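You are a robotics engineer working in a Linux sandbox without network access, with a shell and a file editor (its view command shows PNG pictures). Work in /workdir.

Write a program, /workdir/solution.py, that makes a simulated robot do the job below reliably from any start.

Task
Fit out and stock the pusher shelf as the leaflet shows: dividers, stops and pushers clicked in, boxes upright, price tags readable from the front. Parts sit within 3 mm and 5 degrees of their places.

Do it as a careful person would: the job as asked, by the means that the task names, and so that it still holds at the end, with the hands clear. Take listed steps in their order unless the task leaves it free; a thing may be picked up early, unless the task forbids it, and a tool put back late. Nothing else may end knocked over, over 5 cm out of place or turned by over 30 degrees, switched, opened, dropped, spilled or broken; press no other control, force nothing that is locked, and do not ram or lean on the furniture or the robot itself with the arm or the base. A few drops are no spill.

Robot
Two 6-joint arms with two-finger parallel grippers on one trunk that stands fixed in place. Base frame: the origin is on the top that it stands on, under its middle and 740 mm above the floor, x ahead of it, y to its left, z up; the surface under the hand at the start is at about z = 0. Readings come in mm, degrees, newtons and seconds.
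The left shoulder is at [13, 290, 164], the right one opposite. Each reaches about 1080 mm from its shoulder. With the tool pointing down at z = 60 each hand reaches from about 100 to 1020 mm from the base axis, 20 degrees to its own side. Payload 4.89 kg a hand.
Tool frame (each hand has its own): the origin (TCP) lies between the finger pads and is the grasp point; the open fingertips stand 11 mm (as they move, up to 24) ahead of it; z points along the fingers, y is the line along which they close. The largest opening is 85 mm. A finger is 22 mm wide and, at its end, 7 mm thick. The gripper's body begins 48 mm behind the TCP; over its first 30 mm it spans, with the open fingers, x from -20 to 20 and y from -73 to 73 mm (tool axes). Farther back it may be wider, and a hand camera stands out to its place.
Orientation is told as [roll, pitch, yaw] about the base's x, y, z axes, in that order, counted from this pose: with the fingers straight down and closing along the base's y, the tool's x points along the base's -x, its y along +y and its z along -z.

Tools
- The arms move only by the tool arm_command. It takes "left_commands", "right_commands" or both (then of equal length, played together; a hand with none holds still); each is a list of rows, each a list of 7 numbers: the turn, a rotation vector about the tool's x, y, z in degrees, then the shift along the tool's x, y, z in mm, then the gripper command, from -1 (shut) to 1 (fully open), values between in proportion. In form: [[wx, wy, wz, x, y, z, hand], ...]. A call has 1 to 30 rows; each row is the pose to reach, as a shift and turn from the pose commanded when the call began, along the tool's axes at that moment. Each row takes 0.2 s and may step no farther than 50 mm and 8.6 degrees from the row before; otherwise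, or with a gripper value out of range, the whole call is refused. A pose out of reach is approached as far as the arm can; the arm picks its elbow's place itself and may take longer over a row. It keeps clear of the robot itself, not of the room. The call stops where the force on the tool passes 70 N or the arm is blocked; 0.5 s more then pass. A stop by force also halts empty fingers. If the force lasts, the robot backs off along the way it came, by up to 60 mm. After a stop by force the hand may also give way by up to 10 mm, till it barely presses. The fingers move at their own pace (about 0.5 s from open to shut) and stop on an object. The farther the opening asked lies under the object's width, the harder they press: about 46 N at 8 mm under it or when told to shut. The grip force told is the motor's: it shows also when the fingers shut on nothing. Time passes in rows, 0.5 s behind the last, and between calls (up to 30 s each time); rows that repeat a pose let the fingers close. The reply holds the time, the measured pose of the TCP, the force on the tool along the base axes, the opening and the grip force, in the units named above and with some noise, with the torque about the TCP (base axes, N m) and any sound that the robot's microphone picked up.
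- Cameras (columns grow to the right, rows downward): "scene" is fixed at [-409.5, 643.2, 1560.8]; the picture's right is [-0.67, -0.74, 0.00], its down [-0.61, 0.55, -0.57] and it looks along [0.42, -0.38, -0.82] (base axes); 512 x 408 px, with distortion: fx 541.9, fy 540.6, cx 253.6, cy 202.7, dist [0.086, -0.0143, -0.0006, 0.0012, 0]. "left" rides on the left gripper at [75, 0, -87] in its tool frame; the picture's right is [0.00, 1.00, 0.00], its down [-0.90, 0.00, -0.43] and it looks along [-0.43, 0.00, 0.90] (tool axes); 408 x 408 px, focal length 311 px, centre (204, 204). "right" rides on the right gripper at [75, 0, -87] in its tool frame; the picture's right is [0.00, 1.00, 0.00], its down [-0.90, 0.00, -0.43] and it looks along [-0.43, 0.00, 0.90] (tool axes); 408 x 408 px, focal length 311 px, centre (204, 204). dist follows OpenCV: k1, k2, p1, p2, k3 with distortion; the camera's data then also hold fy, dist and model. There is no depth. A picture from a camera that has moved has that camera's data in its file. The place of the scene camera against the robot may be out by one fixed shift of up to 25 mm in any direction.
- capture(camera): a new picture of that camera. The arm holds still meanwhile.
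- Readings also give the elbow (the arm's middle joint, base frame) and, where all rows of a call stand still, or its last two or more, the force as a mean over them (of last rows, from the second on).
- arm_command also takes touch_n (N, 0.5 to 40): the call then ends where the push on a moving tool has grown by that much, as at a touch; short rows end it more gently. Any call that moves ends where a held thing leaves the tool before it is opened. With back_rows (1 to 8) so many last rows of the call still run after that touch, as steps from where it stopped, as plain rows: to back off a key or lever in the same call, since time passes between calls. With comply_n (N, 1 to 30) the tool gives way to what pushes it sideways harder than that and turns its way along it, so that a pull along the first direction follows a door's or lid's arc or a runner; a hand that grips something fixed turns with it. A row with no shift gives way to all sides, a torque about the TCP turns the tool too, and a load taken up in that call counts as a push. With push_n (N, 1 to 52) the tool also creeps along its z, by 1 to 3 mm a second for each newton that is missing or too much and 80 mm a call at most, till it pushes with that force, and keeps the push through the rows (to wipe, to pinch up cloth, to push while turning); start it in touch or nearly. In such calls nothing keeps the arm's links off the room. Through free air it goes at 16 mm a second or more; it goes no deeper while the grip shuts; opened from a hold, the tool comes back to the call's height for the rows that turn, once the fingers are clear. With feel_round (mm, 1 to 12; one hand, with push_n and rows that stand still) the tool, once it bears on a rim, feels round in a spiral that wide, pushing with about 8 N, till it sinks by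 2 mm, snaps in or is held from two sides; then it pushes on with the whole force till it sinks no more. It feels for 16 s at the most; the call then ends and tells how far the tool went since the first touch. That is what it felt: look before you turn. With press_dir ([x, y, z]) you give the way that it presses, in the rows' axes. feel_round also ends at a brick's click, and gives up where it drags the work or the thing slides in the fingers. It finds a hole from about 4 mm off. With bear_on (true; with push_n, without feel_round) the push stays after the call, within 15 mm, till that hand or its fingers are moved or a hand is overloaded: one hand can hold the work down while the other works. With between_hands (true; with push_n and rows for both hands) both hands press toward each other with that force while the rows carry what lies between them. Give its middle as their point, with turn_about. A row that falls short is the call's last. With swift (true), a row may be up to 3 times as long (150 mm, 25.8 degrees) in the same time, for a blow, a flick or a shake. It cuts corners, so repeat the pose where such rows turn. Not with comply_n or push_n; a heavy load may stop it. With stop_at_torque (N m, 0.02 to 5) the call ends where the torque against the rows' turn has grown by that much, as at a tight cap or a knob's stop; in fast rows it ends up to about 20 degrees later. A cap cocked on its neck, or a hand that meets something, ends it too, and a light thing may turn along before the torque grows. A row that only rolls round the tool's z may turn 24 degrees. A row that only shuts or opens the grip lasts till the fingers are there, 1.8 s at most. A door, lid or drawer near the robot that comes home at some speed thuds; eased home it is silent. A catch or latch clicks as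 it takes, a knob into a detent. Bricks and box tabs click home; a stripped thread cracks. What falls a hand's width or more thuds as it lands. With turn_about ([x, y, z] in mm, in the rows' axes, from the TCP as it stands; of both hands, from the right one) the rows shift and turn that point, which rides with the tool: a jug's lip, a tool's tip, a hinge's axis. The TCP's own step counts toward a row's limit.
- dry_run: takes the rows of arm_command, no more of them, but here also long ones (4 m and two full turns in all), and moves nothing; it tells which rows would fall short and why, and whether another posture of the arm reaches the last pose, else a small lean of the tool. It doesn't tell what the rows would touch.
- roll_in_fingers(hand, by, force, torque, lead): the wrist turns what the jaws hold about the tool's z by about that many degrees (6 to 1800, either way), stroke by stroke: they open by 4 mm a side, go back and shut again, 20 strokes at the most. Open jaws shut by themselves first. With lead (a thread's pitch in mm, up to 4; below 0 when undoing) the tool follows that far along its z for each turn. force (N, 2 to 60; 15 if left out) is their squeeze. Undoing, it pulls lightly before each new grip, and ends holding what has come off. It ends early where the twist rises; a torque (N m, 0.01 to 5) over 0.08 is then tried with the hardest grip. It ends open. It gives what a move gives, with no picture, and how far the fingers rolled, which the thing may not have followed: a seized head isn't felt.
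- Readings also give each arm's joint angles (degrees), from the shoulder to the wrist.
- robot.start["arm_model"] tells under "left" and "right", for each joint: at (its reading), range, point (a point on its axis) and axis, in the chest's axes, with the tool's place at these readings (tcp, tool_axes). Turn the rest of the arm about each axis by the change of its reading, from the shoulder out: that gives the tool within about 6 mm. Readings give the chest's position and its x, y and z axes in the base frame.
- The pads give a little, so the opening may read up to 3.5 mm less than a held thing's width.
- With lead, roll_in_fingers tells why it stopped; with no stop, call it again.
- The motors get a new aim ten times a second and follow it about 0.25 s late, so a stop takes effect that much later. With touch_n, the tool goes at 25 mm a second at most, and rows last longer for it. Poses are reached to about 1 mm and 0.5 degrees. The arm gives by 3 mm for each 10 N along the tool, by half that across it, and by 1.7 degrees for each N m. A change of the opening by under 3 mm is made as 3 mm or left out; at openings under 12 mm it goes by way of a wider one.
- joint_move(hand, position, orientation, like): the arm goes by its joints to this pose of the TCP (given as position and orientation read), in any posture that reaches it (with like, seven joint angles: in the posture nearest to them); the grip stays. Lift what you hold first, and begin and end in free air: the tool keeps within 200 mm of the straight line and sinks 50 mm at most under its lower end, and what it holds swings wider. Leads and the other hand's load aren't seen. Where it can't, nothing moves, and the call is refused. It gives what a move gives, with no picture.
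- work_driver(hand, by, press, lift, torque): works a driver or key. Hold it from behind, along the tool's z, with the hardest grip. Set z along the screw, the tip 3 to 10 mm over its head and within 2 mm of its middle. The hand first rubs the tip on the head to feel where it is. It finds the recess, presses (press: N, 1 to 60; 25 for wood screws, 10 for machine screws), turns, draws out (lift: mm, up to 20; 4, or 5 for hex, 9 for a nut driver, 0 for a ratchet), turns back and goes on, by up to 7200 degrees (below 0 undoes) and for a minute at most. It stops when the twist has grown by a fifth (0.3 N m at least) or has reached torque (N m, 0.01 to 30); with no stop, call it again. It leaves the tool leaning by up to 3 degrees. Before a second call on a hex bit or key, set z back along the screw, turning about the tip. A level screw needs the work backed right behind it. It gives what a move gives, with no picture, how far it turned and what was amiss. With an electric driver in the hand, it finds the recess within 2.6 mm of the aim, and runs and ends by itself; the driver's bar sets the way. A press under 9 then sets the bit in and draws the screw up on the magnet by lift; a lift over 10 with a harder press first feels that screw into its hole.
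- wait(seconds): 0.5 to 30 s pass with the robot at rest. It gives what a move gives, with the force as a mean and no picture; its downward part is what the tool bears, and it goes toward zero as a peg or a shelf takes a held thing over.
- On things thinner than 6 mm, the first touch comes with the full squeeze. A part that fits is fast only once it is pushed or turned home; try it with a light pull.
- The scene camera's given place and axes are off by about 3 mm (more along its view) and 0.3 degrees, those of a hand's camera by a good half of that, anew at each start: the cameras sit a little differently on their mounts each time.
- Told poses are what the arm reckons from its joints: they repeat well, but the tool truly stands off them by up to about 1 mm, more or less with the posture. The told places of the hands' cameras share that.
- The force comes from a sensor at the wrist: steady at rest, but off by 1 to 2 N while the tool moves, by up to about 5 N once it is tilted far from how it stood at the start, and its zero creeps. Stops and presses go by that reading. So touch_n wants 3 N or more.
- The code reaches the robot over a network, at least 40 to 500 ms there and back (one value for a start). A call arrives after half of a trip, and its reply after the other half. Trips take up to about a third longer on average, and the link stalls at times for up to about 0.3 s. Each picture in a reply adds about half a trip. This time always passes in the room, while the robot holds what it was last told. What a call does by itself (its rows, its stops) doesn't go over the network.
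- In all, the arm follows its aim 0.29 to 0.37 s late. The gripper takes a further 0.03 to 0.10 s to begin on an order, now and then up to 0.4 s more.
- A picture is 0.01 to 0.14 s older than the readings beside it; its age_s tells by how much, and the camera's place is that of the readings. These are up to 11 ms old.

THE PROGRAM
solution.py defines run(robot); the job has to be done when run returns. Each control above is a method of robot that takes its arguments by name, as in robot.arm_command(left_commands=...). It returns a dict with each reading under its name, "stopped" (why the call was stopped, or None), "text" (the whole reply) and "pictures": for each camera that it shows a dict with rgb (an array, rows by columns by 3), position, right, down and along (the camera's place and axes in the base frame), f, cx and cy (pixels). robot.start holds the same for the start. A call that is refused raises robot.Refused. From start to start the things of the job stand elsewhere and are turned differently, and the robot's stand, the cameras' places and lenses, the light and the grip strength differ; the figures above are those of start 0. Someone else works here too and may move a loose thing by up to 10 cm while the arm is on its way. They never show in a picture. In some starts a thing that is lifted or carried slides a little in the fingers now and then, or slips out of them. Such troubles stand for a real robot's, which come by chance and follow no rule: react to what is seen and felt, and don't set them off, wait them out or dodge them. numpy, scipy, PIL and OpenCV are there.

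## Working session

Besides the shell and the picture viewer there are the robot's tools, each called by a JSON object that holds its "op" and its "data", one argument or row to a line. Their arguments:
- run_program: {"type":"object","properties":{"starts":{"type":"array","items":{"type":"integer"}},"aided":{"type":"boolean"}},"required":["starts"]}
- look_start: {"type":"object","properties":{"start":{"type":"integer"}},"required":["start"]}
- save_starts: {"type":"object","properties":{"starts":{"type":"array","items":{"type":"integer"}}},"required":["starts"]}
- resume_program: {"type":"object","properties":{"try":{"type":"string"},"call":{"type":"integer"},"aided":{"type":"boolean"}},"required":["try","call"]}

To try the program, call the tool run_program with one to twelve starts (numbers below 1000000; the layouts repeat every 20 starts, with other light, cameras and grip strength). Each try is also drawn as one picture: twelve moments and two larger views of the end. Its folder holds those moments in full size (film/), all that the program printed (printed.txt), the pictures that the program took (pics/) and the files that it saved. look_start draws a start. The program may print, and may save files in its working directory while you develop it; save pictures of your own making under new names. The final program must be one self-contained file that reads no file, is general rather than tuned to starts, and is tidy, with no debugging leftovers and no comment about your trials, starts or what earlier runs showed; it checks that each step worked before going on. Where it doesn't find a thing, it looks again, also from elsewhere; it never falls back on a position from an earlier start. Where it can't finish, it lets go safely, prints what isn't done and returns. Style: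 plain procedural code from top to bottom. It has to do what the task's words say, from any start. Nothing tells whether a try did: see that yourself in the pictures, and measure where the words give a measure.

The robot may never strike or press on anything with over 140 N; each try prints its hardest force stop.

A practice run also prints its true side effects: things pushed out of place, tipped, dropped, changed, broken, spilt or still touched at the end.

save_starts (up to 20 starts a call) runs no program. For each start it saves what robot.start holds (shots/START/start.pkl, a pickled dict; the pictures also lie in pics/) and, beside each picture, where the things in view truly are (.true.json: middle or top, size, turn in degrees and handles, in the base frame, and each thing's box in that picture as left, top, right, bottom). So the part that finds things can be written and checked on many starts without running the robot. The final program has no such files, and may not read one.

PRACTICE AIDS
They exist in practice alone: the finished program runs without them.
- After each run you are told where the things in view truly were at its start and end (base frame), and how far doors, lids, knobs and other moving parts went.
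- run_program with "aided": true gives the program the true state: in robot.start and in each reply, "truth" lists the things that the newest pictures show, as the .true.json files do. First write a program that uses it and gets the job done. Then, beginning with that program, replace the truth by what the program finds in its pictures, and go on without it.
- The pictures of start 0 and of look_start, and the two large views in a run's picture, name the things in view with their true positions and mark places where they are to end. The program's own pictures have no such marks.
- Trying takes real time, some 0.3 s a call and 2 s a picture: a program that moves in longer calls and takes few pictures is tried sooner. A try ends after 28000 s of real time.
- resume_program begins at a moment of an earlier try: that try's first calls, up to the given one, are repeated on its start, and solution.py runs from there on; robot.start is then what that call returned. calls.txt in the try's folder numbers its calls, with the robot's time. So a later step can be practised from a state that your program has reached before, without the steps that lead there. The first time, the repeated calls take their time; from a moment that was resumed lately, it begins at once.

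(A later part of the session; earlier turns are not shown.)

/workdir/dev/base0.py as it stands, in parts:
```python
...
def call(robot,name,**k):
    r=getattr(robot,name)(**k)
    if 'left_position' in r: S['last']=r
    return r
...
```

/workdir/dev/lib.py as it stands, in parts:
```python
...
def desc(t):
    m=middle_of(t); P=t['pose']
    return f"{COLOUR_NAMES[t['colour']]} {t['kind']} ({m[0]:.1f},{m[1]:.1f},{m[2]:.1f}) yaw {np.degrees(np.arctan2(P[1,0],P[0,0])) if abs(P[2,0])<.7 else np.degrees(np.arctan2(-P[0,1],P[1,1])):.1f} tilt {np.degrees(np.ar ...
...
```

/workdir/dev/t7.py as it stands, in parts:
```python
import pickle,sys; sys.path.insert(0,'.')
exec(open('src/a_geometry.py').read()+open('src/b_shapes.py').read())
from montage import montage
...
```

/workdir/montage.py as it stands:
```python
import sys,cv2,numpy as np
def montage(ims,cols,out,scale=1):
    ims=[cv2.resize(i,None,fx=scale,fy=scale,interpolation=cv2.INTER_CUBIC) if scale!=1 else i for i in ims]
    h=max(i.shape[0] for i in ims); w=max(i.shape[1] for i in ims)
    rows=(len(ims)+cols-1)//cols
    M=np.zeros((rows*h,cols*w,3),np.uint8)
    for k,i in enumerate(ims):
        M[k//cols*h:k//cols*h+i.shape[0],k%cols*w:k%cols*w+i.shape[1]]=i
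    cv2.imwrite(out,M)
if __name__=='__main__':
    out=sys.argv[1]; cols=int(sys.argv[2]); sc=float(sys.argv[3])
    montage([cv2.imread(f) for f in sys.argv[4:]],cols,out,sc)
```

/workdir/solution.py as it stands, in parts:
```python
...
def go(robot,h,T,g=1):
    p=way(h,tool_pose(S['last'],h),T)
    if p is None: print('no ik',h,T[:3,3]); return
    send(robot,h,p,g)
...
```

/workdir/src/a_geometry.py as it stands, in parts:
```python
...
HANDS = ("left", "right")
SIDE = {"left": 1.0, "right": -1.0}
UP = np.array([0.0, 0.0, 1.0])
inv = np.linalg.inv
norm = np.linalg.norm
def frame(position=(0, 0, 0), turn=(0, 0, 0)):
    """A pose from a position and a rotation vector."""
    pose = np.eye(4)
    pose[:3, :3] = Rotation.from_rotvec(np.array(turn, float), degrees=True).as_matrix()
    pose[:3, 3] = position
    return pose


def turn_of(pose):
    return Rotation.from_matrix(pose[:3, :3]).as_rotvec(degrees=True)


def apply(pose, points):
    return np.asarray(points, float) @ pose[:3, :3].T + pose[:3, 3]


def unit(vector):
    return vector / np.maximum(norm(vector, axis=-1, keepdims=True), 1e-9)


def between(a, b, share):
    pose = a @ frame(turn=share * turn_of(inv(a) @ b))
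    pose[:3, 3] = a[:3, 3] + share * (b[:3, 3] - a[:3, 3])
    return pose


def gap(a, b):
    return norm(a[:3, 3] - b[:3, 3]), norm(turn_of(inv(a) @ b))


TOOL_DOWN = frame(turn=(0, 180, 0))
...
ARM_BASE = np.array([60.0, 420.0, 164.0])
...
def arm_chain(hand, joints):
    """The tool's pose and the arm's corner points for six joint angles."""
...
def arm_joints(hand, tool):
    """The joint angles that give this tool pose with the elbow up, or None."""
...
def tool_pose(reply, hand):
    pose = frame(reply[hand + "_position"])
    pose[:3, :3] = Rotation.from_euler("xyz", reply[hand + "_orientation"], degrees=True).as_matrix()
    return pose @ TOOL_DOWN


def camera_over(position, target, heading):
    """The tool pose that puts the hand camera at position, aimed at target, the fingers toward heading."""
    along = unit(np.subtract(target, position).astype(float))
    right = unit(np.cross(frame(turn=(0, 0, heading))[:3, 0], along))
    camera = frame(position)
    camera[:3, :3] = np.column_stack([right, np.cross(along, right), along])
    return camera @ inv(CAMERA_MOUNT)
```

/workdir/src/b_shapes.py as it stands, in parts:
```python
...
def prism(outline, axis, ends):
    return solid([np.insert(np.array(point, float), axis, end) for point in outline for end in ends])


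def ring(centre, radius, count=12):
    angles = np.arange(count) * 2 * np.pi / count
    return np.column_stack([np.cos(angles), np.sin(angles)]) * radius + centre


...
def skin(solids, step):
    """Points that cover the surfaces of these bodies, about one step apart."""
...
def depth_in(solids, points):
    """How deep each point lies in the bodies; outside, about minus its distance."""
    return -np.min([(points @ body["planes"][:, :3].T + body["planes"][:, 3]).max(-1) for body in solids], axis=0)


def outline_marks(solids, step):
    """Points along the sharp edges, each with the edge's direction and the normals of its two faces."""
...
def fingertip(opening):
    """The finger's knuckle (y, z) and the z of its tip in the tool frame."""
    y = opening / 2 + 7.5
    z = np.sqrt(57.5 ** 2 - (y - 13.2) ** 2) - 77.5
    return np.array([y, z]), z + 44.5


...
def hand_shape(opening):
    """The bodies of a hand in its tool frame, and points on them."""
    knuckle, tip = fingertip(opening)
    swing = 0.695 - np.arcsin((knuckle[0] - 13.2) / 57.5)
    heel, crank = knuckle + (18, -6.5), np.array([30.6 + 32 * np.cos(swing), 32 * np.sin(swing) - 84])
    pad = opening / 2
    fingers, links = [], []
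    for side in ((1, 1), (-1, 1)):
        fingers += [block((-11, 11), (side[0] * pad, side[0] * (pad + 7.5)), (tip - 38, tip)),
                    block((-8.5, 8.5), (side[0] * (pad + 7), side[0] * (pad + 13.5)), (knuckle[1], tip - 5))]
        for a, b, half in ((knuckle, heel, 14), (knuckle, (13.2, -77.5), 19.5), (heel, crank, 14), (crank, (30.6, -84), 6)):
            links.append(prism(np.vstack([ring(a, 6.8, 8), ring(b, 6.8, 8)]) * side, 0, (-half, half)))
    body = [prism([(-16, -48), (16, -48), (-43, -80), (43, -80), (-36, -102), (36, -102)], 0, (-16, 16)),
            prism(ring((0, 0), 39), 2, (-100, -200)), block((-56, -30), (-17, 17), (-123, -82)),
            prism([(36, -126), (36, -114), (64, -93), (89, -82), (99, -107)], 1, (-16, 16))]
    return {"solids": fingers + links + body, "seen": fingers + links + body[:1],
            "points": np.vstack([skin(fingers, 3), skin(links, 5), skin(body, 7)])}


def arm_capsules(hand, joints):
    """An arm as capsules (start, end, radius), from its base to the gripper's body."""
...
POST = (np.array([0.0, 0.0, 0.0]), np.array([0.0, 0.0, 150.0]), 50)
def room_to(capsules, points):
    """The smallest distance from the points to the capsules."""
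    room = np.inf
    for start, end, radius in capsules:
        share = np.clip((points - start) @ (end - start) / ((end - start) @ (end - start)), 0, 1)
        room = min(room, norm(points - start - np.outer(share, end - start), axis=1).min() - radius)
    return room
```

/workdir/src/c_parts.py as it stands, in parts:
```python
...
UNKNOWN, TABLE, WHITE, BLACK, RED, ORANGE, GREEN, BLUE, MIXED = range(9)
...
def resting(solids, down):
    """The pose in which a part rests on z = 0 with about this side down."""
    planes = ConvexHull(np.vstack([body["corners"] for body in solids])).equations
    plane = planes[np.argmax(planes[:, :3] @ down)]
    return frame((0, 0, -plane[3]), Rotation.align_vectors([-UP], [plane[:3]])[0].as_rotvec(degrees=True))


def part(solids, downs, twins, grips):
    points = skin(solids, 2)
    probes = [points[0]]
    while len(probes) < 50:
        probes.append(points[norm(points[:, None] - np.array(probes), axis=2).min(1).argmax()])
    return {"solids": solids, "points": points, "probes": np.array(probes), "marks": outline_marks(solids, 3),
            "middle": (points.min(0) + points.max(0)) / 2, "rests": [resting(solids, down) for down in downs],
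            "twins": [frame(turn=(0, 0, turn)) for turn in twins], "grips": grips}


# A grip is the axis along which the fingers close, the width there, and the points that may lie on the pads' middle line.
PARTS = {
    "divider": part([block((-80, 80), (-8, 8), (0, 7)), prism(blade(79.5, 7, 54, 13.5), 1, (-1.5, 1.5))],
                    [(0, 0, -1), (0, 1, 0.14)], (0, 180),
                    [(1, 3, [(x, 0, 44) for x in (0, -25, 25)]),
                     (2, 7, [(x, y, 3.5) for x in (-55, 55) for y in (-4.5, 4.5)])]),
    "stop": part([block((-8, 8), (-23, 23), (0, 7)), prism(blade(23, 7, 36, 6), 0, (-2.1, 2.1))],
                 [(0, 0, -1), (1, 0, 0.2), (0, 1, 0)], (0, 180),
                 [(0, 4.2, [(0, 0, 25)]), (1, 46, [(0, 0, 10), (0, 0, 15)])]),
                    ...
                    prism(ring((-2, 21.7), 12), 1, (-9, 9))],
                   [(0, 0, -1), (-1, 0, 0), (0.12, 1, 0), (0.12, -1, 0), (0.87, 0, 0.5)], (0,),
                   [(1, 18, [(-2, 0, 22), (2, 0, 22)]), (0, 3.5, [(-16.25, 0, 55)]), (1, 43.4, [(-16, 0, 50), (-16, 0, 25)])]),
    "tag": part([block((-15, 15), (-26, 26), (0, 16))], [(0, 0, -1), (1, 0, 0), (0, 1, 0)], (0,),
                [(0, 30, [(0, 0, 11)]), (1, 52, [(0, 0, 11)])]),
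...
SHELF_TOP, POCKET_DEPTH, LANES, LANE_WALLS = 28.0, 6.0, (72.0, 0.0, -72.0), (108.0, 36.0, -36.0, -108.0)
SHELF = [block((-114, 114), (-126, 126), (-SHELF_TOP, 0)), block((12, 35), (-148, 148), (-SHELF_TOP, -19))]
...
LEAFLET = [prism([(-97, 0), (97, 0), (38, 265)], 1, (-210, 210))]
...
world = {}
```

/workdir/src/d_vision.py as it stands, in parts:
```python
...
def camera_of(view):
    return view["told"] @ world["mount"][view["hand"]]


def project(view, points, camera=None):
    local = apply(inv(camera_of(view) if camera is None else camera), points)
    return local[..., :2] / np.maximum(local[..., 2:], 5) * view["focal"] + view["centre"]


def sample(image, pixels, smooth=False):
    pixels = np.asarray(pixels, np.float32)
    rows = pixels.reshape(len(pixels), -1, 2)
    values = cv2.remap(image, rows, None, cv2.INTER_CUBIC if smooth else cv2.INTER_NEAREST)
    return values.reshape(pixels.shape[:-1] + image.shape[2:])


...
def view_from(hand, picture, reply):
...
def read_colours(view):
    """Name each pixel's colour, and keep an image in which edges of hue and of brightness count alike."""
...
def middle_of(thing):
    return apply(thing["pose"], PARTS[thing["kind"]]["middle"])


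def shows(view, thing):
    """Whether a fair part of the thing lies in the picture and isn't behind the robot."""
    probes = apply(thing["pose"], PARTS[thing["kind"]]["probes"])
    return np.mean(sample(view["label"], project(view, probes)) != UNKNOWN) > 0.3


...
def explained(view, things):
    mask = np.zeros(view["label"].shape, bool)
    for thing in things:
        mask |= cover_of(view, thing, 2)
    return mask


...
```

View /workdir/view/a.png

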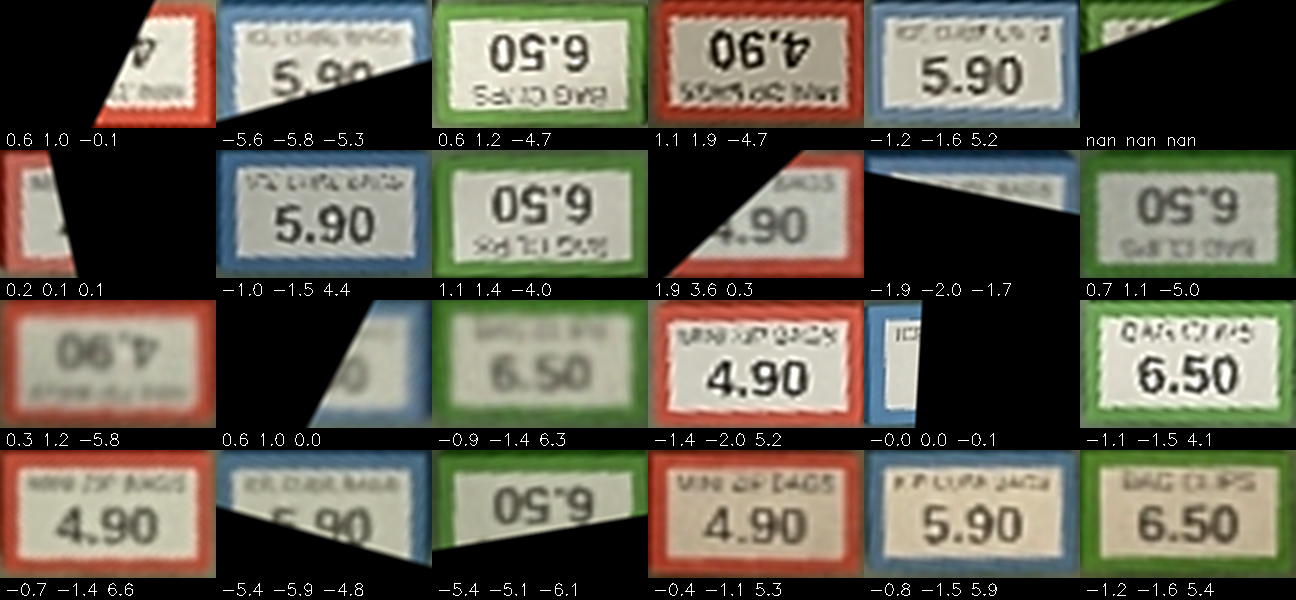

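```bash
cd /workdir; python3 - <<'E'
p='src/c_parts.py'; s=open(p).read()
a=s.index('def part('); b=s.index('# A grip is')
s=s[:a]+'''def part(solids, downs, alike, twins, grips):
    """downs: the sides it can rest on. alike: half turns that keep its shape. twins: those that change nothing at all."""
    points = skin(solids, 1.5)
    probes, apart = [], np.full(len(points), np.inf)
    while len(probes) < 50:
        probes.append(points[apart.argmax()])
        apart = np.minimum(apart, norm(points - probes[-1], axis=1))
    middle = (points.min(0) + points.max(0)) / 2
    turns = {name: frame(middle) @ frame(turn=180 * axis) @ frame(-middle) for name, axis in zip("xyz", np.eye(3))}
    return {"solids": solids, "points": points, "probes": np.array(probes), "marks": outline_marks(solids, 3),
            "middle": middle, "rests": [resting(solids, down) for down in downs], "grips": grips,
            "alike": [np.eye(4)] + [turns[name] for name in alike], "twins": [np.eye(4)] + [turns[name] for name in twins]}


'''+s[b:]
s=s.replace('(0, 1, 0.14)], (0, 180),','(0, 1, 0.14)], "z", "z",').replace('(1, 0, 0.2), (0, 1, 0)], (0, 180),','(1, 0, 0.2), (0, 1, 0)], "z", "z",')
s=s.replace('(0.87, 0, 0.5)], (0,),','(0.87, 0, 0.5)], "", "",').replace('(0, 1, 0)], (0,),','(0, 1, 0)], "xyz", "",').replace('(0, 1, 0)], (0, 180),','(0, 1, 0)], "xyz", "z",')
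open(p,'w').write(s)
p='src/b_shapes.py'; s=open(p).read()
s=s.replace('''    return {"solids": fingers + links + body, "seen": fingers + links + body[:1],
            "points": np.vstack([skin(fingers, 3), skin(links, 5), skin(body, 7)])}''','''    return {"seen": fingers + links + body[:1], "points": np.vstack([skin(fingers + wedges, 2.5), skin(links, 5), skin(body, 7)])}''')
s=s.replace("    fingers, links = [], []","    fingers, wedges, links = [], [], []")
s=s.replace('''        for a, b, half in ((knuckle''','''        wedges.append(prism(np.vstack([[(pad + 7, tip - 5), (pad + 13.5, tip - 5), knuckle], ring(heel, 6.8, 8)]) * side, 0, (-10, 10)))
        for a, b, half in ((knuckle''')
open(p,'w').write(s)
E
cat >> src/d_vision.py <<'E'


def face_reading(thing, pose, view):
    """How much a view speaks for a tag's label or a box's stripe lying as it would in this pose."""
    tag = thing["kind"] == "tag"
    xs, ys = np.arange(-9.5, 9.6, 0.5) * (1 if tag else 0.15), np.arange(-20.0, 20.1, 0.5)
    height, score = 2 * PARTS[thing["kind"]]["middle"][2], 0.0
    for z, sign in ((height, 1), (0, -1)):
        points = apply(pose, np.dstack([*np.meshgrid(xs, ys, indexing="ij"), np.full((len(xs), len(ys)), z)]))
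        sight = camera_of(view)[:3, 3] - points.mean((0, 1))
        facing = sign * unit(sight) @ pose[:3, 2]
        pixels = project(view, points)
        label = sample(view["label"], pixels)
        others = explained(view, [other for other in world["things"] if other is not thing and
                                  norm(middle_of(other) - view["told"][:3, 3]) < norm(sight)])
        if facing < 0.2 or (label == UNKNOWN).any() or sample(np.uint8(others), pixels).any():
            continue
        weight = facing * (200 / norm(sight)) ** 2
        pale = np.mean(label != thing["colour"])
        score += weight * sign * (2 * pale - 1)
        if tag and sign > 0 and pale > 0.6:
            light = sample(view["shades"][..., 0], pixels, True)
            ink = np.clip(1 - light / np.percentile(light, 90), 0, 1) ** 2 + 1e-6
            name_line, price = (np.average(xs, weights=ink[:, columns].sum(1)) for columns in (abs(ys) > 13, abs(ys) < 11))
            score += weight * np.clip((name_line - price) / 6, -1, 1)
    return score


def orient(thing, views):
    """Of the poses in which a tag or a box has the same outline, choose the one that its print shows."""
    shape = PARTS[thing["kind"]]
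    if len(shape["alike"]) > len(shape["twins"]):
        poses = [thing["pose"] @ turn for turn in shape["alike"]]
        scores = [sum(face_reading(thing, pose, view) for view in views) + 0.05 * (k == 0) for k, pose in enumerate(poses)]
        thing["pose"] = poses[np.argmax(scores)]
E
cat > src/e_motion.py <<'E'


# ---------------------------------------------------------------- room to move

MARGINS, RELIEF_CORNER, RELIEF_SIZE = (1, 2, 4, 8, 14), np.array([-100, -800]), (920, 1600)
CARRY_HEIGHT, OPEN = 140.0, 85


def heights(points):
    top = np.zeros(RELIEF_SIZE, np.float32)
    cells = np.clip(np.round(points[:, :2] - RELIEF_CORNER).astype(int), 0, np.subtract(RELIEF_SIZE, 1))
    np.maximum.at(top, tuple(cells.T), points[:, 2])
    return top


def widened(top, radius):
    return cv2.dilate(top, cv2.getStructuringElement(cv2.MORPH_ELLIPSE, (2 * radius + 1,) * 2))


def points_of(thing):
    return apply(thing["pose"], PARTS[thing["kind"]]["points"])


def relief(without=None):
    """For each of the margins, the height that a hand has to keep over each spot of the table."""
    if "fixtures" not in world:
        world["fixtures"] = (widened(heights(apply(world["shelf"]["left"], skin(SHELF, 2))), 2),
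                             widened(heights(apply(world["leaflet"], skin(LEAFLET, 5))), 10))
    floor, top = world["fixtures"]
    others = [points_of(thing) for thing in world["things"] if thing is not without]
    top, maps = np.maximum(top, heights(np.vstack(others + [np.zeros((1, 3))]))), []
    for before, margin in zip((0, *MARGINS), MARGINS):
        top, floor = widened(top, margin - before), widened(floor, margin - before)
        maps.append(np.maximum(top + (top > 0) * np.float32(margin / 2 + 1), floor + 1.5))
    return maps


def margin_of(points, maps):
    """The widest of the margins that the points keep, or 0."""
    cells = tuple(np.clip(np.round(points[:, :2] - RELIEF_CORNER).astype(int), 0, np.subtract(RELIEF_SIZE, 1)).T)
    kept = 0
    for margin, top in zip(MARGINS, maps):
        if (points[:, 2] < top[cells]).any():
            break
        kept = margin
    return kept


def hand_points(tool, opening):
    return apply(tool, hand_shape(min(round(opening), OPEN))["points"])


def load_points(hand, tool):
    held = world["held"].get(hand)
    return apply(tool @ inv(held["grip"]), PARTS[held["kind"]]["points"][::3]) if held else np.zeros((0, 3))


def other_of(hand):
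    return HANDS[hand == "left"]


def body_room(hand, tool, opening, maps, other=None):
    """How far the hand and wrist keep from the robot, if the other tool stands at other; -1 if the arm can't be there."""
    joints = arm_joints(hand, tool)
    if joints is None:
        return -1
    arm = arm_capsules(hand, joints)
    other_joints = arm_joints(other_of(hand), PARK[other_of(hand)] if other is None else other)
    rest = [POST] + (arm_capsules(other_of(hand), other_joints) if other_joints is not None else [])
    axes = [np.linspace(start, end, 7) for start, end, _ in arm[4:]]
    if margin_of(np.vstack([np.vstack(axes) + shift for shift in ((0, 0, -48), (35, 0, -33), (48, 0, 0))]), maps) < 4:
        return -1
    points = np.vstack([hand_points(tool, opening)[::17], load_points(hand, tool)[::17]])
    return min(room_to(arm[:3] + rest, points), room_to(arm[:3], np.vstack(axes[1:])) - 42, room_to(rest, np.vstack(axes)) - 42)


def legs(start, path, length=46, angle=8):
    """The path cut into steps that are short enough for a row each."""
    poses = []
    for end in path:
        count = int(max(np.divide(gap(start, end), (length, angle)))) + 1
        poses += [between(start, end, (k + 1) / count) for k in range(count)]
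        start = end
    return poses


def path_is_clear(hand, start, path, opening, maps, margin, other=None):
    before = arm_joints(hand, start)
    least = min(30, *(body_room(hand, pose, opening, maps, other) - 3 for pose in (start, path[-1])))
    for pose in legs(start, path, 16, 5):
        joints = arm_joints(hand, pose)
        if joints is None or before is not None and abs(joints - before).max() > 25:
            return False
        points = np.vstack([hand_points(pose, opening), load_points(hand, pose)])
        if margin_of(points, maps) < margin or body_room(hand, pose, opening, maps, other) < max(least, 15):
            return False
        before = joints
    return True


def raised(pose, height):
    return frame((0, 0, height)) @ pose


def way_out(hand, tool, opening, maps, load):
    """The way from a low pose up to where the hand and its load (points in the tool frame) clear all things, or None."""
    rise = CARRY_HEIGHT - np.vstack([hand_points(tool, opening), apply(tool, load)])[:, 2].min()
    if rise < 1:
        return [tool]
    outward = unit((tool[:3, 3] - ARM_BASE * (1, SIDE[hand], 1)) * (1, 1, 0))
    backward = unit(-tool[:3, 2] * (1, 1, 0) + 0.05 * outward)
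    ways = [[raised(tool, rise)]] + [[raised(tool, first), raised(frame(distance * way) @ tool, rise)]
                                     for distance in (50, 110) for first in (60, 25) for way in (backward, outward, (-1, 0, 0) * UP[2])]
    for way in ways:
        slant = legs(way[0], way[1:], 6)
        if (all(body_room(hand, pose, opening, maps) >= 27 for pose in legs(tool, way, 25))
                and margin_of(hand_points(way[-1], OPEN), maps) >= 8
                and all(margin_of(np.vstack([hand_points(pose, opening), apply(pose, load)]), maps) >= 4 for pose in slant)):
            return way
    return None


# ---------------------------------------------------------------- moving

PARK = {hand: frame((330, SIDE[hand] * 640, 340)) @ TOOL_DOWN for hand in HANDS}


class Stuck(Exception):
    """The job can't go on."""


def tool_of(hand):
    return tool_pose(world["reply"], hand)


def rows_for(hand, poses):
    steps = [inv(world["aim"][hand]) @ pose for pose in poses]
    command = float(np.clip(world["opening"][hand] / 42.5 - 1, -1, 1))
    return {hand + "_commands": [[*map(float, turn_of(step)), *map(float, step[:3, 3]), command] for step in steps]}


def command(hand, poses, **options):
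    """One call. The next one's rows count from between the pose that was asked and the one that was reached."""
    world["reply"] = world["robot"].arm_command(**rows_for(hand, poses), **options)
    distance, angle = gap(tool_of(hand), poses[-1])
    near = distance < 2.5 and angle < 1.5 and not world["reply"]["stopped"] and "push_n" not in options
    world["aim"][hand] = between(poses[-1], tool_of(hand), 0.5) if near else tool_of(hand)
    return not world["reply"]["stopped"] and distance < 5 and angle < 3


def drive(hand, path, length=46, **options):
    """Follow the path in straight legs, and tell whether the hand got to its end."""
    poses = legs(world["aim"][hand], path, length)
    return all(command(hand, poses[first:first + 21], **options) for first in range(0, len(poses), 21))


def set_opening(hand, opening):
    world["opening"][hand] = opening
    command(hand, [world["aim"][hand]])


def in_reach(hand, path):
    poses = legs(world["aim"][hand], path, 400, 60)
    return len(poses) <= 30 and "fall short" not in world["robot"].dry_run(**rows_for(hand, poses))["text"]


def routes(hand, start, end):
    """Ways between two high poses: the tool turns as the joints would turn it, on a straight or a swung line, lower or higher."""
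    first, last = arm_joints(hand, start), arm_joints(hand, end)
    if first is None or last is None:
        yield [end]
        return
    count = int(abs(last - first).max() / 20) + 2
    shares = np.linspace(0, 1, count + 1)[1:]
    swung = [arm_chain(hand, first + share * (last - first))[-1] for share in shares]
    for rise, straight, out in itertools.product((0, 60, 150), (True, False), (0, 90)):
        path = []
        for share, pose in zip(shares, swung):
            pose, bulge = pose.copy(), min(1, 3 * share, 3 - 3 * share)
            pose[0 if straight else 2:3, 3] = between(start, end, share)[0 if straight else 2:3, 3]
            pose[:3, 3] += bulge * (rise * UP + out * unit((pose[:3, 3] - ARM_BASE * (1, SIDE[hand], 1)) * (1, 1, 0)))
            path.append(pose)
        yield path


def travel(hand, end, then=(), maps=None):
    """Go to a high pose through free air, if the poses that are to follow are in reach as well."""
    start, tries = world["aim"][hand], 0
    maps = maps or (relief() if "leaflet" in world else [np.full(RELIEF_SIZE, CARRY_HEIGHT - 15, np.float32)] * len(MARGINS))
    for path in routes(hand, start, end):
        if tries < 3 and path_is_clear(hand, start, path, world["opening"][hand], maps, 8, tool_of(other_of(hand))):
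            if in_reach(hand, path + list(then)):
                return drive(hand, path)
            tries += 1
    return False


def rise(hand):
    """Bring a hand up over all things from wherever it is."""
    load = apply(inv(tool_of(hand)), load_points(hand, tool_of(hand)))
    way = way_out(hand, world["aim"][hand], world["opening"][hand], relief(), load)
    return drive(hand, way or [raised(world["aim"][hand], 60)])


def park(hand):
    for _ in range(3):
        if gap(tool_of(hand), PARK[hand])[0] < 10 or travel(hand, PARK[hand]):
            return
        rise(hand)
        travel(hand, frame((400, SIDE[hand] * 330, 340)) @ TOOL_DOWN)
    raise Stuck(f"the {hand} arm finds no way back to its side")


def look(hand):
    view = view_from(hand, world["robot"].capture(camera=hand)["pictures"][hand], world["reply"])
    if hand in world["table colour"]:
        read_colours(view)
    return view


def look_from(hand, stations):
    """Pictures from those of the (camera position, target, heading) stations that the hand can get to."""
    park(other_of(hand))
    if hand not in world["held"]:
        world["opening"][hand] = OPEN
    return [look(hand) for station in stations if travel(hand, camera_over(*station))]
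E
cat > src/f_plan.py <<'E'


# ---------------------------------------------------------------- choosing a grasp

def tilt_of(tool):
    return np.degrees(np.arccos(np.clip(-tool[2, 2], -1, 1)))


def release_opening(grasp):
    return grasp["width"] + (4 if grasp["kind"] == "box" else 10)


@functools.cache
def grasps_of(kind):
    """Every way to hold a part. grip is the tool's pose in the part's frame."""
    shape, grasps = PARTS[kind], []
    for axis, width, anchors in shape["grips"]:
        closing, tip = np.eye(3)[axis], fingertip(width)[1]
        centre = anchors[0][axis]
        face = shape["points"][abs(shape["points"][:, axis] - centre - width / 2) < 0.2]
        hand = hand_shape(round(width + 2.5))["points"]
        hand = hand[hand[:, 2] > -85]
        for anchor, angle, depth in itertools.product(anchors, np.arange(0, 360, 7.5), (1, 2.5, 4.5, 7, 10, 15, 20)):
            along = frame(turn=angle * closing)[:3, (axis + 1) % 3]
            grip = frame(anchor + along * (depth - tip))
            grip[:3, :3] = np.column_stack([np.cross(closing, along), closing, along])
            x, _, z = apply(inv(grip), face).T
            area = 2.25 * np.sum((abs(x) < 11) & (z < tip) & (z > tip - 36))
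            if area < 25 or depth_in(shape["solids"], apply(grip, hand)).max() > -0.7:
                continue
            cost = 20 / np.sqrt(area) + norm((anchor - shape["middle"])[:2]) / 30
            grasps += [{"kind": kind, "grip": grip @ frame(turn=(0, 0, roll)), "width": width, "cost": cost} for roll in (0, 180)]
    return grasps


def pick_cost(hand, grasp, thing, maps, own):
    """The cost of taking the thing so, and the opening to come with; None where there is no room."""
    tool = thing["pose"] @ grasp["grip"]
    shut = margin_of(hand_points(tool, grasp["width"]), maps)
    options = []
    for spare in (12, 7) if shut and arm_joints(hand, tool) is not None else ():
        points = hand_points(tool, grasp["width"] + spare)
        margin = min(shut, margin_of(points, maps))
        if margin and margin_of(points, own):
            options.append((4 / margin + 6 / spare, grasp["width"] + spare))
    room = body_room(hand, tool, min(options)[1], maps) if options else -1
    return (min(options)[0] + max(0, 45 - room) / 8, min(options)[1]) if room >= 27 else None


def best_goal(hand, grasp, goals, maps):
    """The cheapest of the (cost, pose) goals at which the hand has room to set the part down and let go."""
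    best = (np.inf, None)
    for cost, goal in goals:
        tool = goal @ grasp["grip"]
        cost += (tilt_of(tool) / (30 if on_shelf(goal) else 50)) ** 2
        if cost >= best[0] or tilt_of(tool) > (40 if on_shelf(goal) else 66):
            continue
        margin = min(margin_of(hand_points(tool, opening), maps) for opening in (grasp["width"], release_opening(grasp)))
        room = body_room(hand, tool, release_opening(grasp), maps) if margin and cost + 4 / margin < best[0] else -1
        if room >= 35 and cost + 4 / margin + max(0, 60 - room) / 10 < best[0]:
            best = (cost + 4 / margin + max(0, 60 - room) / 10, goal)
    return best


def on_shelf(pose):
    x, y, z = apply(inv(world["shelf"]["left"]), pose[:3, 3])
    return abs(x) < 114 and abs(y) < 126 and z < 50


def plans_for(thing, goals_of):
    """The best ways to take the thing to one of its goals, with either hand, cheapest first."""
    maps, own = relief(thing), [widened(heights(points_of(thing)), 1)]
    kind, options, plans = thing["kind"], [], []
    for hand in HANDS:
        goals, extra = goals_of(hand), 2.5 * (SIDE[hand] * middle_of(thing)[1] < 0)
        for grasp in grasps_of(kind):
            tilt = tilt_of(thing["pose"] @ grasp["grip"])
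            if tilt < 66 and any((goal[2, :3] @ grasp["grip"][:3, 2]) < -0.4 for _, goal in goals):
                options.append((grasp["cost"] + (tilt / 35) ** 2 + extra, hand, grasp, goals))
    for base, hand, grasp, goals in sorted(options, key=lambda option: option[0]):
        if len(plans) >= 4 and base + 1 > plans[3]["cost"]:
            break
        pick = pick_cost(hand, grasp, thing, maps, own)
        if pick is None or len(plans) >= 4 and base + pick[0] > plans[3]["cost"]:
            continue
        cost, goal = best_goal(hand, grasp, goals, maps)
        tool, load = thing["pose"] @ grasp["grip"], apply(inv(grasp["grip"]), PARTS[kind]["probes"])
        way = None if goal is None else way_out(hand, tool, pick[1], maps, load)
        if way and way_out(hand, goal @ grasp["grip"], release_opening(grasp), maps, load):
            plans.append({"thing": thing, "hand": hand, "grasp": grasp, "opening": pick[1], "way": way, "goal": goal,
                          "cost": base + pick[0] + cost + len(way) - 1})
            plans.sort(key=lambda plan: plan["cost"])
    return plans


def shelf_goals(kind, places, hand):
    return [(0, world["shelf"][hand] @ frame(place) @ twin) for place in places for twin in PARTS[kind]["twins"]]


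def table_goals(thing, hand, rests, avoid=None):
    """Poses on the freest spots of the table, in these (cost, rest) ways of lying."""
    shape = PARTS[thing["kind"]]
    maps = relief(thing)
    free = cv2.distanceTransform(np.uint8(maps[0] < 2), cv2.DIST_L2, 3)
    spots = np.array(list(itertools.product(range(120, 520, 10), range(-520, 530, 10))))
    from_base = norm(spots[:, None] - ARM_BASE[:2] * [(1, 1), (1, -1)], axis=2)
    costs = (150 / np.clip(free[tuple((spots - RELIEF_CORNER).T)], 1, 110) + np.maximum(0, 300 - from_base.min(1)) / 25
             + norm(spots - (330, SIDE[hand] * 300), axis=1) / 300 + np.maximum(0, 170 - norm(spots, axis=1)) / 15)
    if avoid is not None:
        costs += np.maximum(0, 180 - norm(spots - avoid[:2], axis=1)) / 10
    goals = []
    for _ in range(4):
        spot, spot_cost = spots[costs.argmin()], costs.min()
        costs[norm(spots - spot, axis=1) < 70] = np.inf
        for (cost, rest), yaw in itertools.product(rests, range(0, 360, 30)):
            goal = frame((*spot, 0), (0, 0, yaw)) @ frame(-apply(rest, shape["middle"]) * (1, 1, 0)) @ rest
            points = apply(goal, shape["points"][::5])
            if margin_of(points + 1.6 * UP, maps) >= 14:
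                goals.append((cost + spot_cost + abs(np.sin(np.radians(yaw / 2))) * (thing["kind"] == "pusher"), goal))
    return sorted(goals, key=lambda goal: goal[0])


def staging_plans(thing, avoid=None):
    """Ways to set the thing on a free spot: upright if that can be done at once, else as nearly so as may be."""
    shape = PARTS[thing["kind"]]
    rests = [rest @ turn for rest in shape["rests"] for turn in shape["alike"]]
    for low, high in ((0.9, 1.1), (-0.6, 0.9), (-1.1, -0.6)):
        chosen = {tuple(rest[2, :3].round(2) + 0.0): (0, rest) for rest in rests if low < rest[2, 2] < high}
        plans = chosen and plans_for(thing, lambda hand: table_goals(thing, hand, chosen.values(), avoid))
        if plans:
            return plans
    return []


def handover_goals(hand):
    """A lying divider is held up between the hands with its blade toward the other one."""
    return [(0, frame((330, 0, 260), (SIDE[hand] * 45, 0, 0)) @ twin) for twin in PARTS["divider"]["twins"]]
E
cat > dev/t13.py <<'E'
exec(open('/workdir/dev/lib.py').read())
t0=time.time()
for k in PARTS: print(k,len(grasps_of(k)),round(time.time()-t0,1))
PL={'divider':[(26,w,-6) for w in LANE_WALLS],'stop':[(-46,l,-6) for l in LANES],'pusher':[(47,l,-6) for l in LANES],'tag':[(-91,l,-6) for l in LANES],'box':[(u,l,0) for u in(-27,6) for l in LANES]}
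def pd(p):
    g=p['grasp']; return f"{p['hand']} w{g['width']} open{p['opening']} tilt {tilt_of(p['thing']['pose']@g['grip']):.0f}->{tilt_of(p['goal']@g['grip']):.0f} tip{apply(g['grip'],(0,0,fingertip(g['width'])[1])).round(1)} way{len(p['way'])} cost {p['cost']:.1f}"
for s in map(int,sys.argv[1:]):
    W,V=pickle.load(open(f'data/w{s}.pkl','rb')); world.clear(); world.update(W); world['held']={}
    for t in world['things']: orient(t,V)
    print('start',s)
    for kind in('divider','tag','stop','box','pusher'):
        for k,pl in enumerate(PL[kind]):
            t0=time.time(); c=[t for t in world['things'] if t['kind']==kind and not t['placed'] and(kind not in('tag','box') or t['colour']==(RED,BLUE,GREEN)[k%3])]
            if not c: continue
            ps=sorted([p for t in c for p in plans_for(t,lambda h:shelf_goals(kind,[pl],h))],key=lambda p:p['cost']); how='direct'
            if not ps: ps=plans_for(c[0],handover_goals) if kind=='divider' else staging_plans(c[0]); how='STAGE'
            t=ps[0]['thing'] if ps else c[0]
            print('  ',desc(t)[:44].ljust(44),how,pd(ps[0]) if ps else 'NONE',round(time.time()-t0,1))
            t['pose']=world['shelf']['left']@frame(pl); t['placed']=True
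E
sed -i 's/(-1, 0, 0) \* UP\[2\]/np.array([-1, 0, 0])/' src/e_motion.py
export OMP_NUM_THREADS=1 OPENBLAS_NUM_THREADS=1; python3 dev/t13.py 19 16
```

```text
divider 926 1.7
stop 1658 2.6
pusher 1798 5.1
tag 1344 5.6
box 1812 6.2
start 19
   white divider (122.8,89.1,27.0) yaw -99.3 ti direct left w3 open15 tilt 0->0 tip[ 0.  0. 24.] way1 cost 1.8 1.8
   white divider (456.4,203.0,27.0) yaw -102.7  direct left w3 open15 tilt 0->0 tip[ 0.  0. 24.] way1 cost 1.8 0.5
   white divider (334.4,213.2,5.2) yaw -76.6 ti STAGE left w7 open19 tilt 7->45 tip[-55.   -3.5   3.5] way1 cost 5.8 0.5
   white divider (240.4,199.6,5.2) yaw -83.9 ti STAGE left w7 open19 tilt 7->45 tip[55.  -3.5  3.5] way1 cost 6.3 0.2
   red tag (347.0,-346.0,8.0) yaw 1.5 tilt 0 n1 direct right w52 open64 tilt 0->0 tip[0.  0.  8.5] way1 cost 2.7 0.6
   blue tag (110.9,-163.8,8.0) yaw 5.9 tilt 0 n direct right w30 open42 tilt 8->8 tip[ 0.  -0.1 10. ] way1 cost 2.9 0.9
   green tag (116.6,-295.0,8.0) yaw 3.2 tilt 0  STAGE right w30 open42 tilt 30->30 tip[ 0.  -2.2  7.1] way1 cost 5.9 2.1
   orange stop (386.9,438.4,18.0) yaw -87.1 til direct left w4.2 open16.2 tilt 0->0 tip[ 0.  -0.  20.5] way1 cost 2.2 2.5
   orange stop (309.4,413.5,18.0) yaw 128.8 til direct left w4.2 open16.2 tilt 8->8 tip[ 0.   1.3 15.1] way1 cost 2.3 1.4
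   orange stop (202.3,378.0,18.0) yaw 92.5 tilt direct left w4.2 open16.2 tilt 22->23 tip[ 0.   3.8 15.8] way1 cost 9.0 0.9
   red box (286.9,-332.7,45.0) yaw -165.0 tilt  direct right w30 open42 tilt 0->0 tip[ 0.  -0.  55.5] way1 cost 1.8 1.9
   blue box (282.6,-456.6,45.0) yaw -145.1 tilt direct right w30 open42 tilt 0->0 tip[ 0.  -0.  55.5] way1 cost 1.8 1.2
   green box (311.9,-244.4,45.0) yaw 21.0 tilt  direct right w30 open42 tilt 0->0 tip[ 0.  -0.  55.5] way1 cost 1.8 1.5
   red box (402.9,-347.9,45.0) yaw 173.6 tilt 0 direct right w56 open68 tilt 0->0 tip[ 0.  0. 73.] way1 cost 3.5 2.5
   blue box (420.4,-450.7,45.0) yaw -24.8 tilt  STAGE right w30 open42 tilt 0->0 tip[ 0.  -0.  55.5] way1 cost 3.5 21.2
   green box (411.2,-261.1,45.0) yaw 7.4 tilt 0 STAGE right w30 open42 tilt 0->0 tip[ 0.  -0.  55.5] way1 cost 3.3 19.7
   black pusher (92.2,299.3,33.0) yaw -8.9 tilt STAGE left w3.5 open15.5 tilt 38->38 tip[-16.2   0.6  54.2] way1 cost 6.2 10.1
   black pusher (268.4,345.5,33.0) yaw 15.6 til STAGE left w18 open30 tilt 15->15 tip[ 0.2  0.  15.2] way1 cost 4.1 8.9
   black pusher (403.1,337.3,33.0) yaw 3.0 tilt STAGE left w3.5 open15.5 tilt 0->0 tip[-16.2  -0.   35. ] way1 cost 3.8 9.3
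start 16
   white divider (383.4,280.8,27.0) yaw -80.8 t direct left w3 open15 tilt 0->0 tip[ 0.  0. 24.] way1 cost 1.8 3.6
   white divider (329.8,304.4,27.0) yaw -85.3 t direct left w3 open15 tilt 0->0 tip[ 0.  0. 24.] way1 cost 1.8 2.1
   white divider (203.3,224.7,27.0) yaw 64.6 ti direct left w3 open15 tilt 8->8 tip[ 2.6  0.  24.2] way1 cost 1.9 1.7
   white divider (271.0,288.1,27.0) yaw -90.5 t direct left w3 open15 tilt 8->8 tip[-2.6  0.  24.2] way1 cost 1.9 0.5
   red tag (120.6,-201.7,8.0) yaw 100.6 tilt 0  direct right w52 open64 tilt 8->8 tip[-0.1  0.  10. ] way1 cost 3.7 0.5
   blue tag (206.5,-154.7,8.0) yaw -21.6 tilt 0 direct right w30 open42 tilt 0->0 tip[ 0.  -0.   8.5] way1 cost 2.5 0.6
   green tag (230.3,-293.9,8.0) yaw 12.8 tilt 0 direct right w52 open64 tilt 15->15 tip[-0.3  0.  10. ] way1 cost 7.5 0.5
   orange stop (365.2,489.1,18.0) yaw -85.0 til direct left w4.2 open16.2 tilt 0->0 tip[ 0.  -0.  20.5] way1 cost 2.2 1.6
   orange stop (233.2,465.3,5.5) yaw 33.1 tilt  STAGE NONE 2.1
   orange stop (138.1,510.0,18.0) yaw 84.8 tilt STAGE left w4.2 open16.2 tilt 38->38 tip[ 0.   0.6 24.2] way1 cost 6.8 3.6
   red box (310.9,-246.6,45.0) yaw 84.8 tilt 0  direct right w56 open68 tilt 0->0 tip[ 0.   0.  57.5] way1 cost 1.8 2.3
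   blue box (455.8,-333.5,45.0) yaw 176.9 tilt  direct right w30 open42 tilt 0->0 tip[ 0.  -0.  55.5] way1 cost 1.8 1.6
   green box (307.8,-181.9,45.0) yaw -6.7 tilt  direct right w30 open42 tilt 0->0 tip[ 0.  -0.  55.5] way1 cost 1.8 2.5
   red box (455.4,-157.7,45.0) yaw 148.7 tilt 0 direct right w56 open68 tilt 0->0 tip[ 0.   0.  55.5] way1 cost 2.5 4.8
   blue box (308.4,-325.3,45.0) yaw 156.6 tilt  STAGE right w30 open42 tilt 0->0 tip[ 0.  -0.  55.5] way1 cost 3.2 22.7
   green box (388.6,-123.6,45.0) yaw -14.9 tilt STAGE right w30 open42 tilt 0->0 tip[ 0.  -0.  55.5] way1 cost 3.2 31.4
   black pusher (208.3,379.3,18.0) yaw 83.2 til STAGE left w18 open30 tilt 60->30 tip[-4.3  0.  18.1] way1 cost 7.3 5.9
   black pusher (303.6,430.2,33.0) yaw 0.8 tilt STAGE left w3.5 open15.5 tilt 8->8 tip[-16.2  -2.6  35.2] way1 cost 3.9 10.1
   black pusher (441.1,446.8,33.0) yaw -11.2 ti STAGE left w3.5 open15.5 tilt 0->0 tip[-16.2  -0.   35. ] way1 cost 3.8 9.2
```

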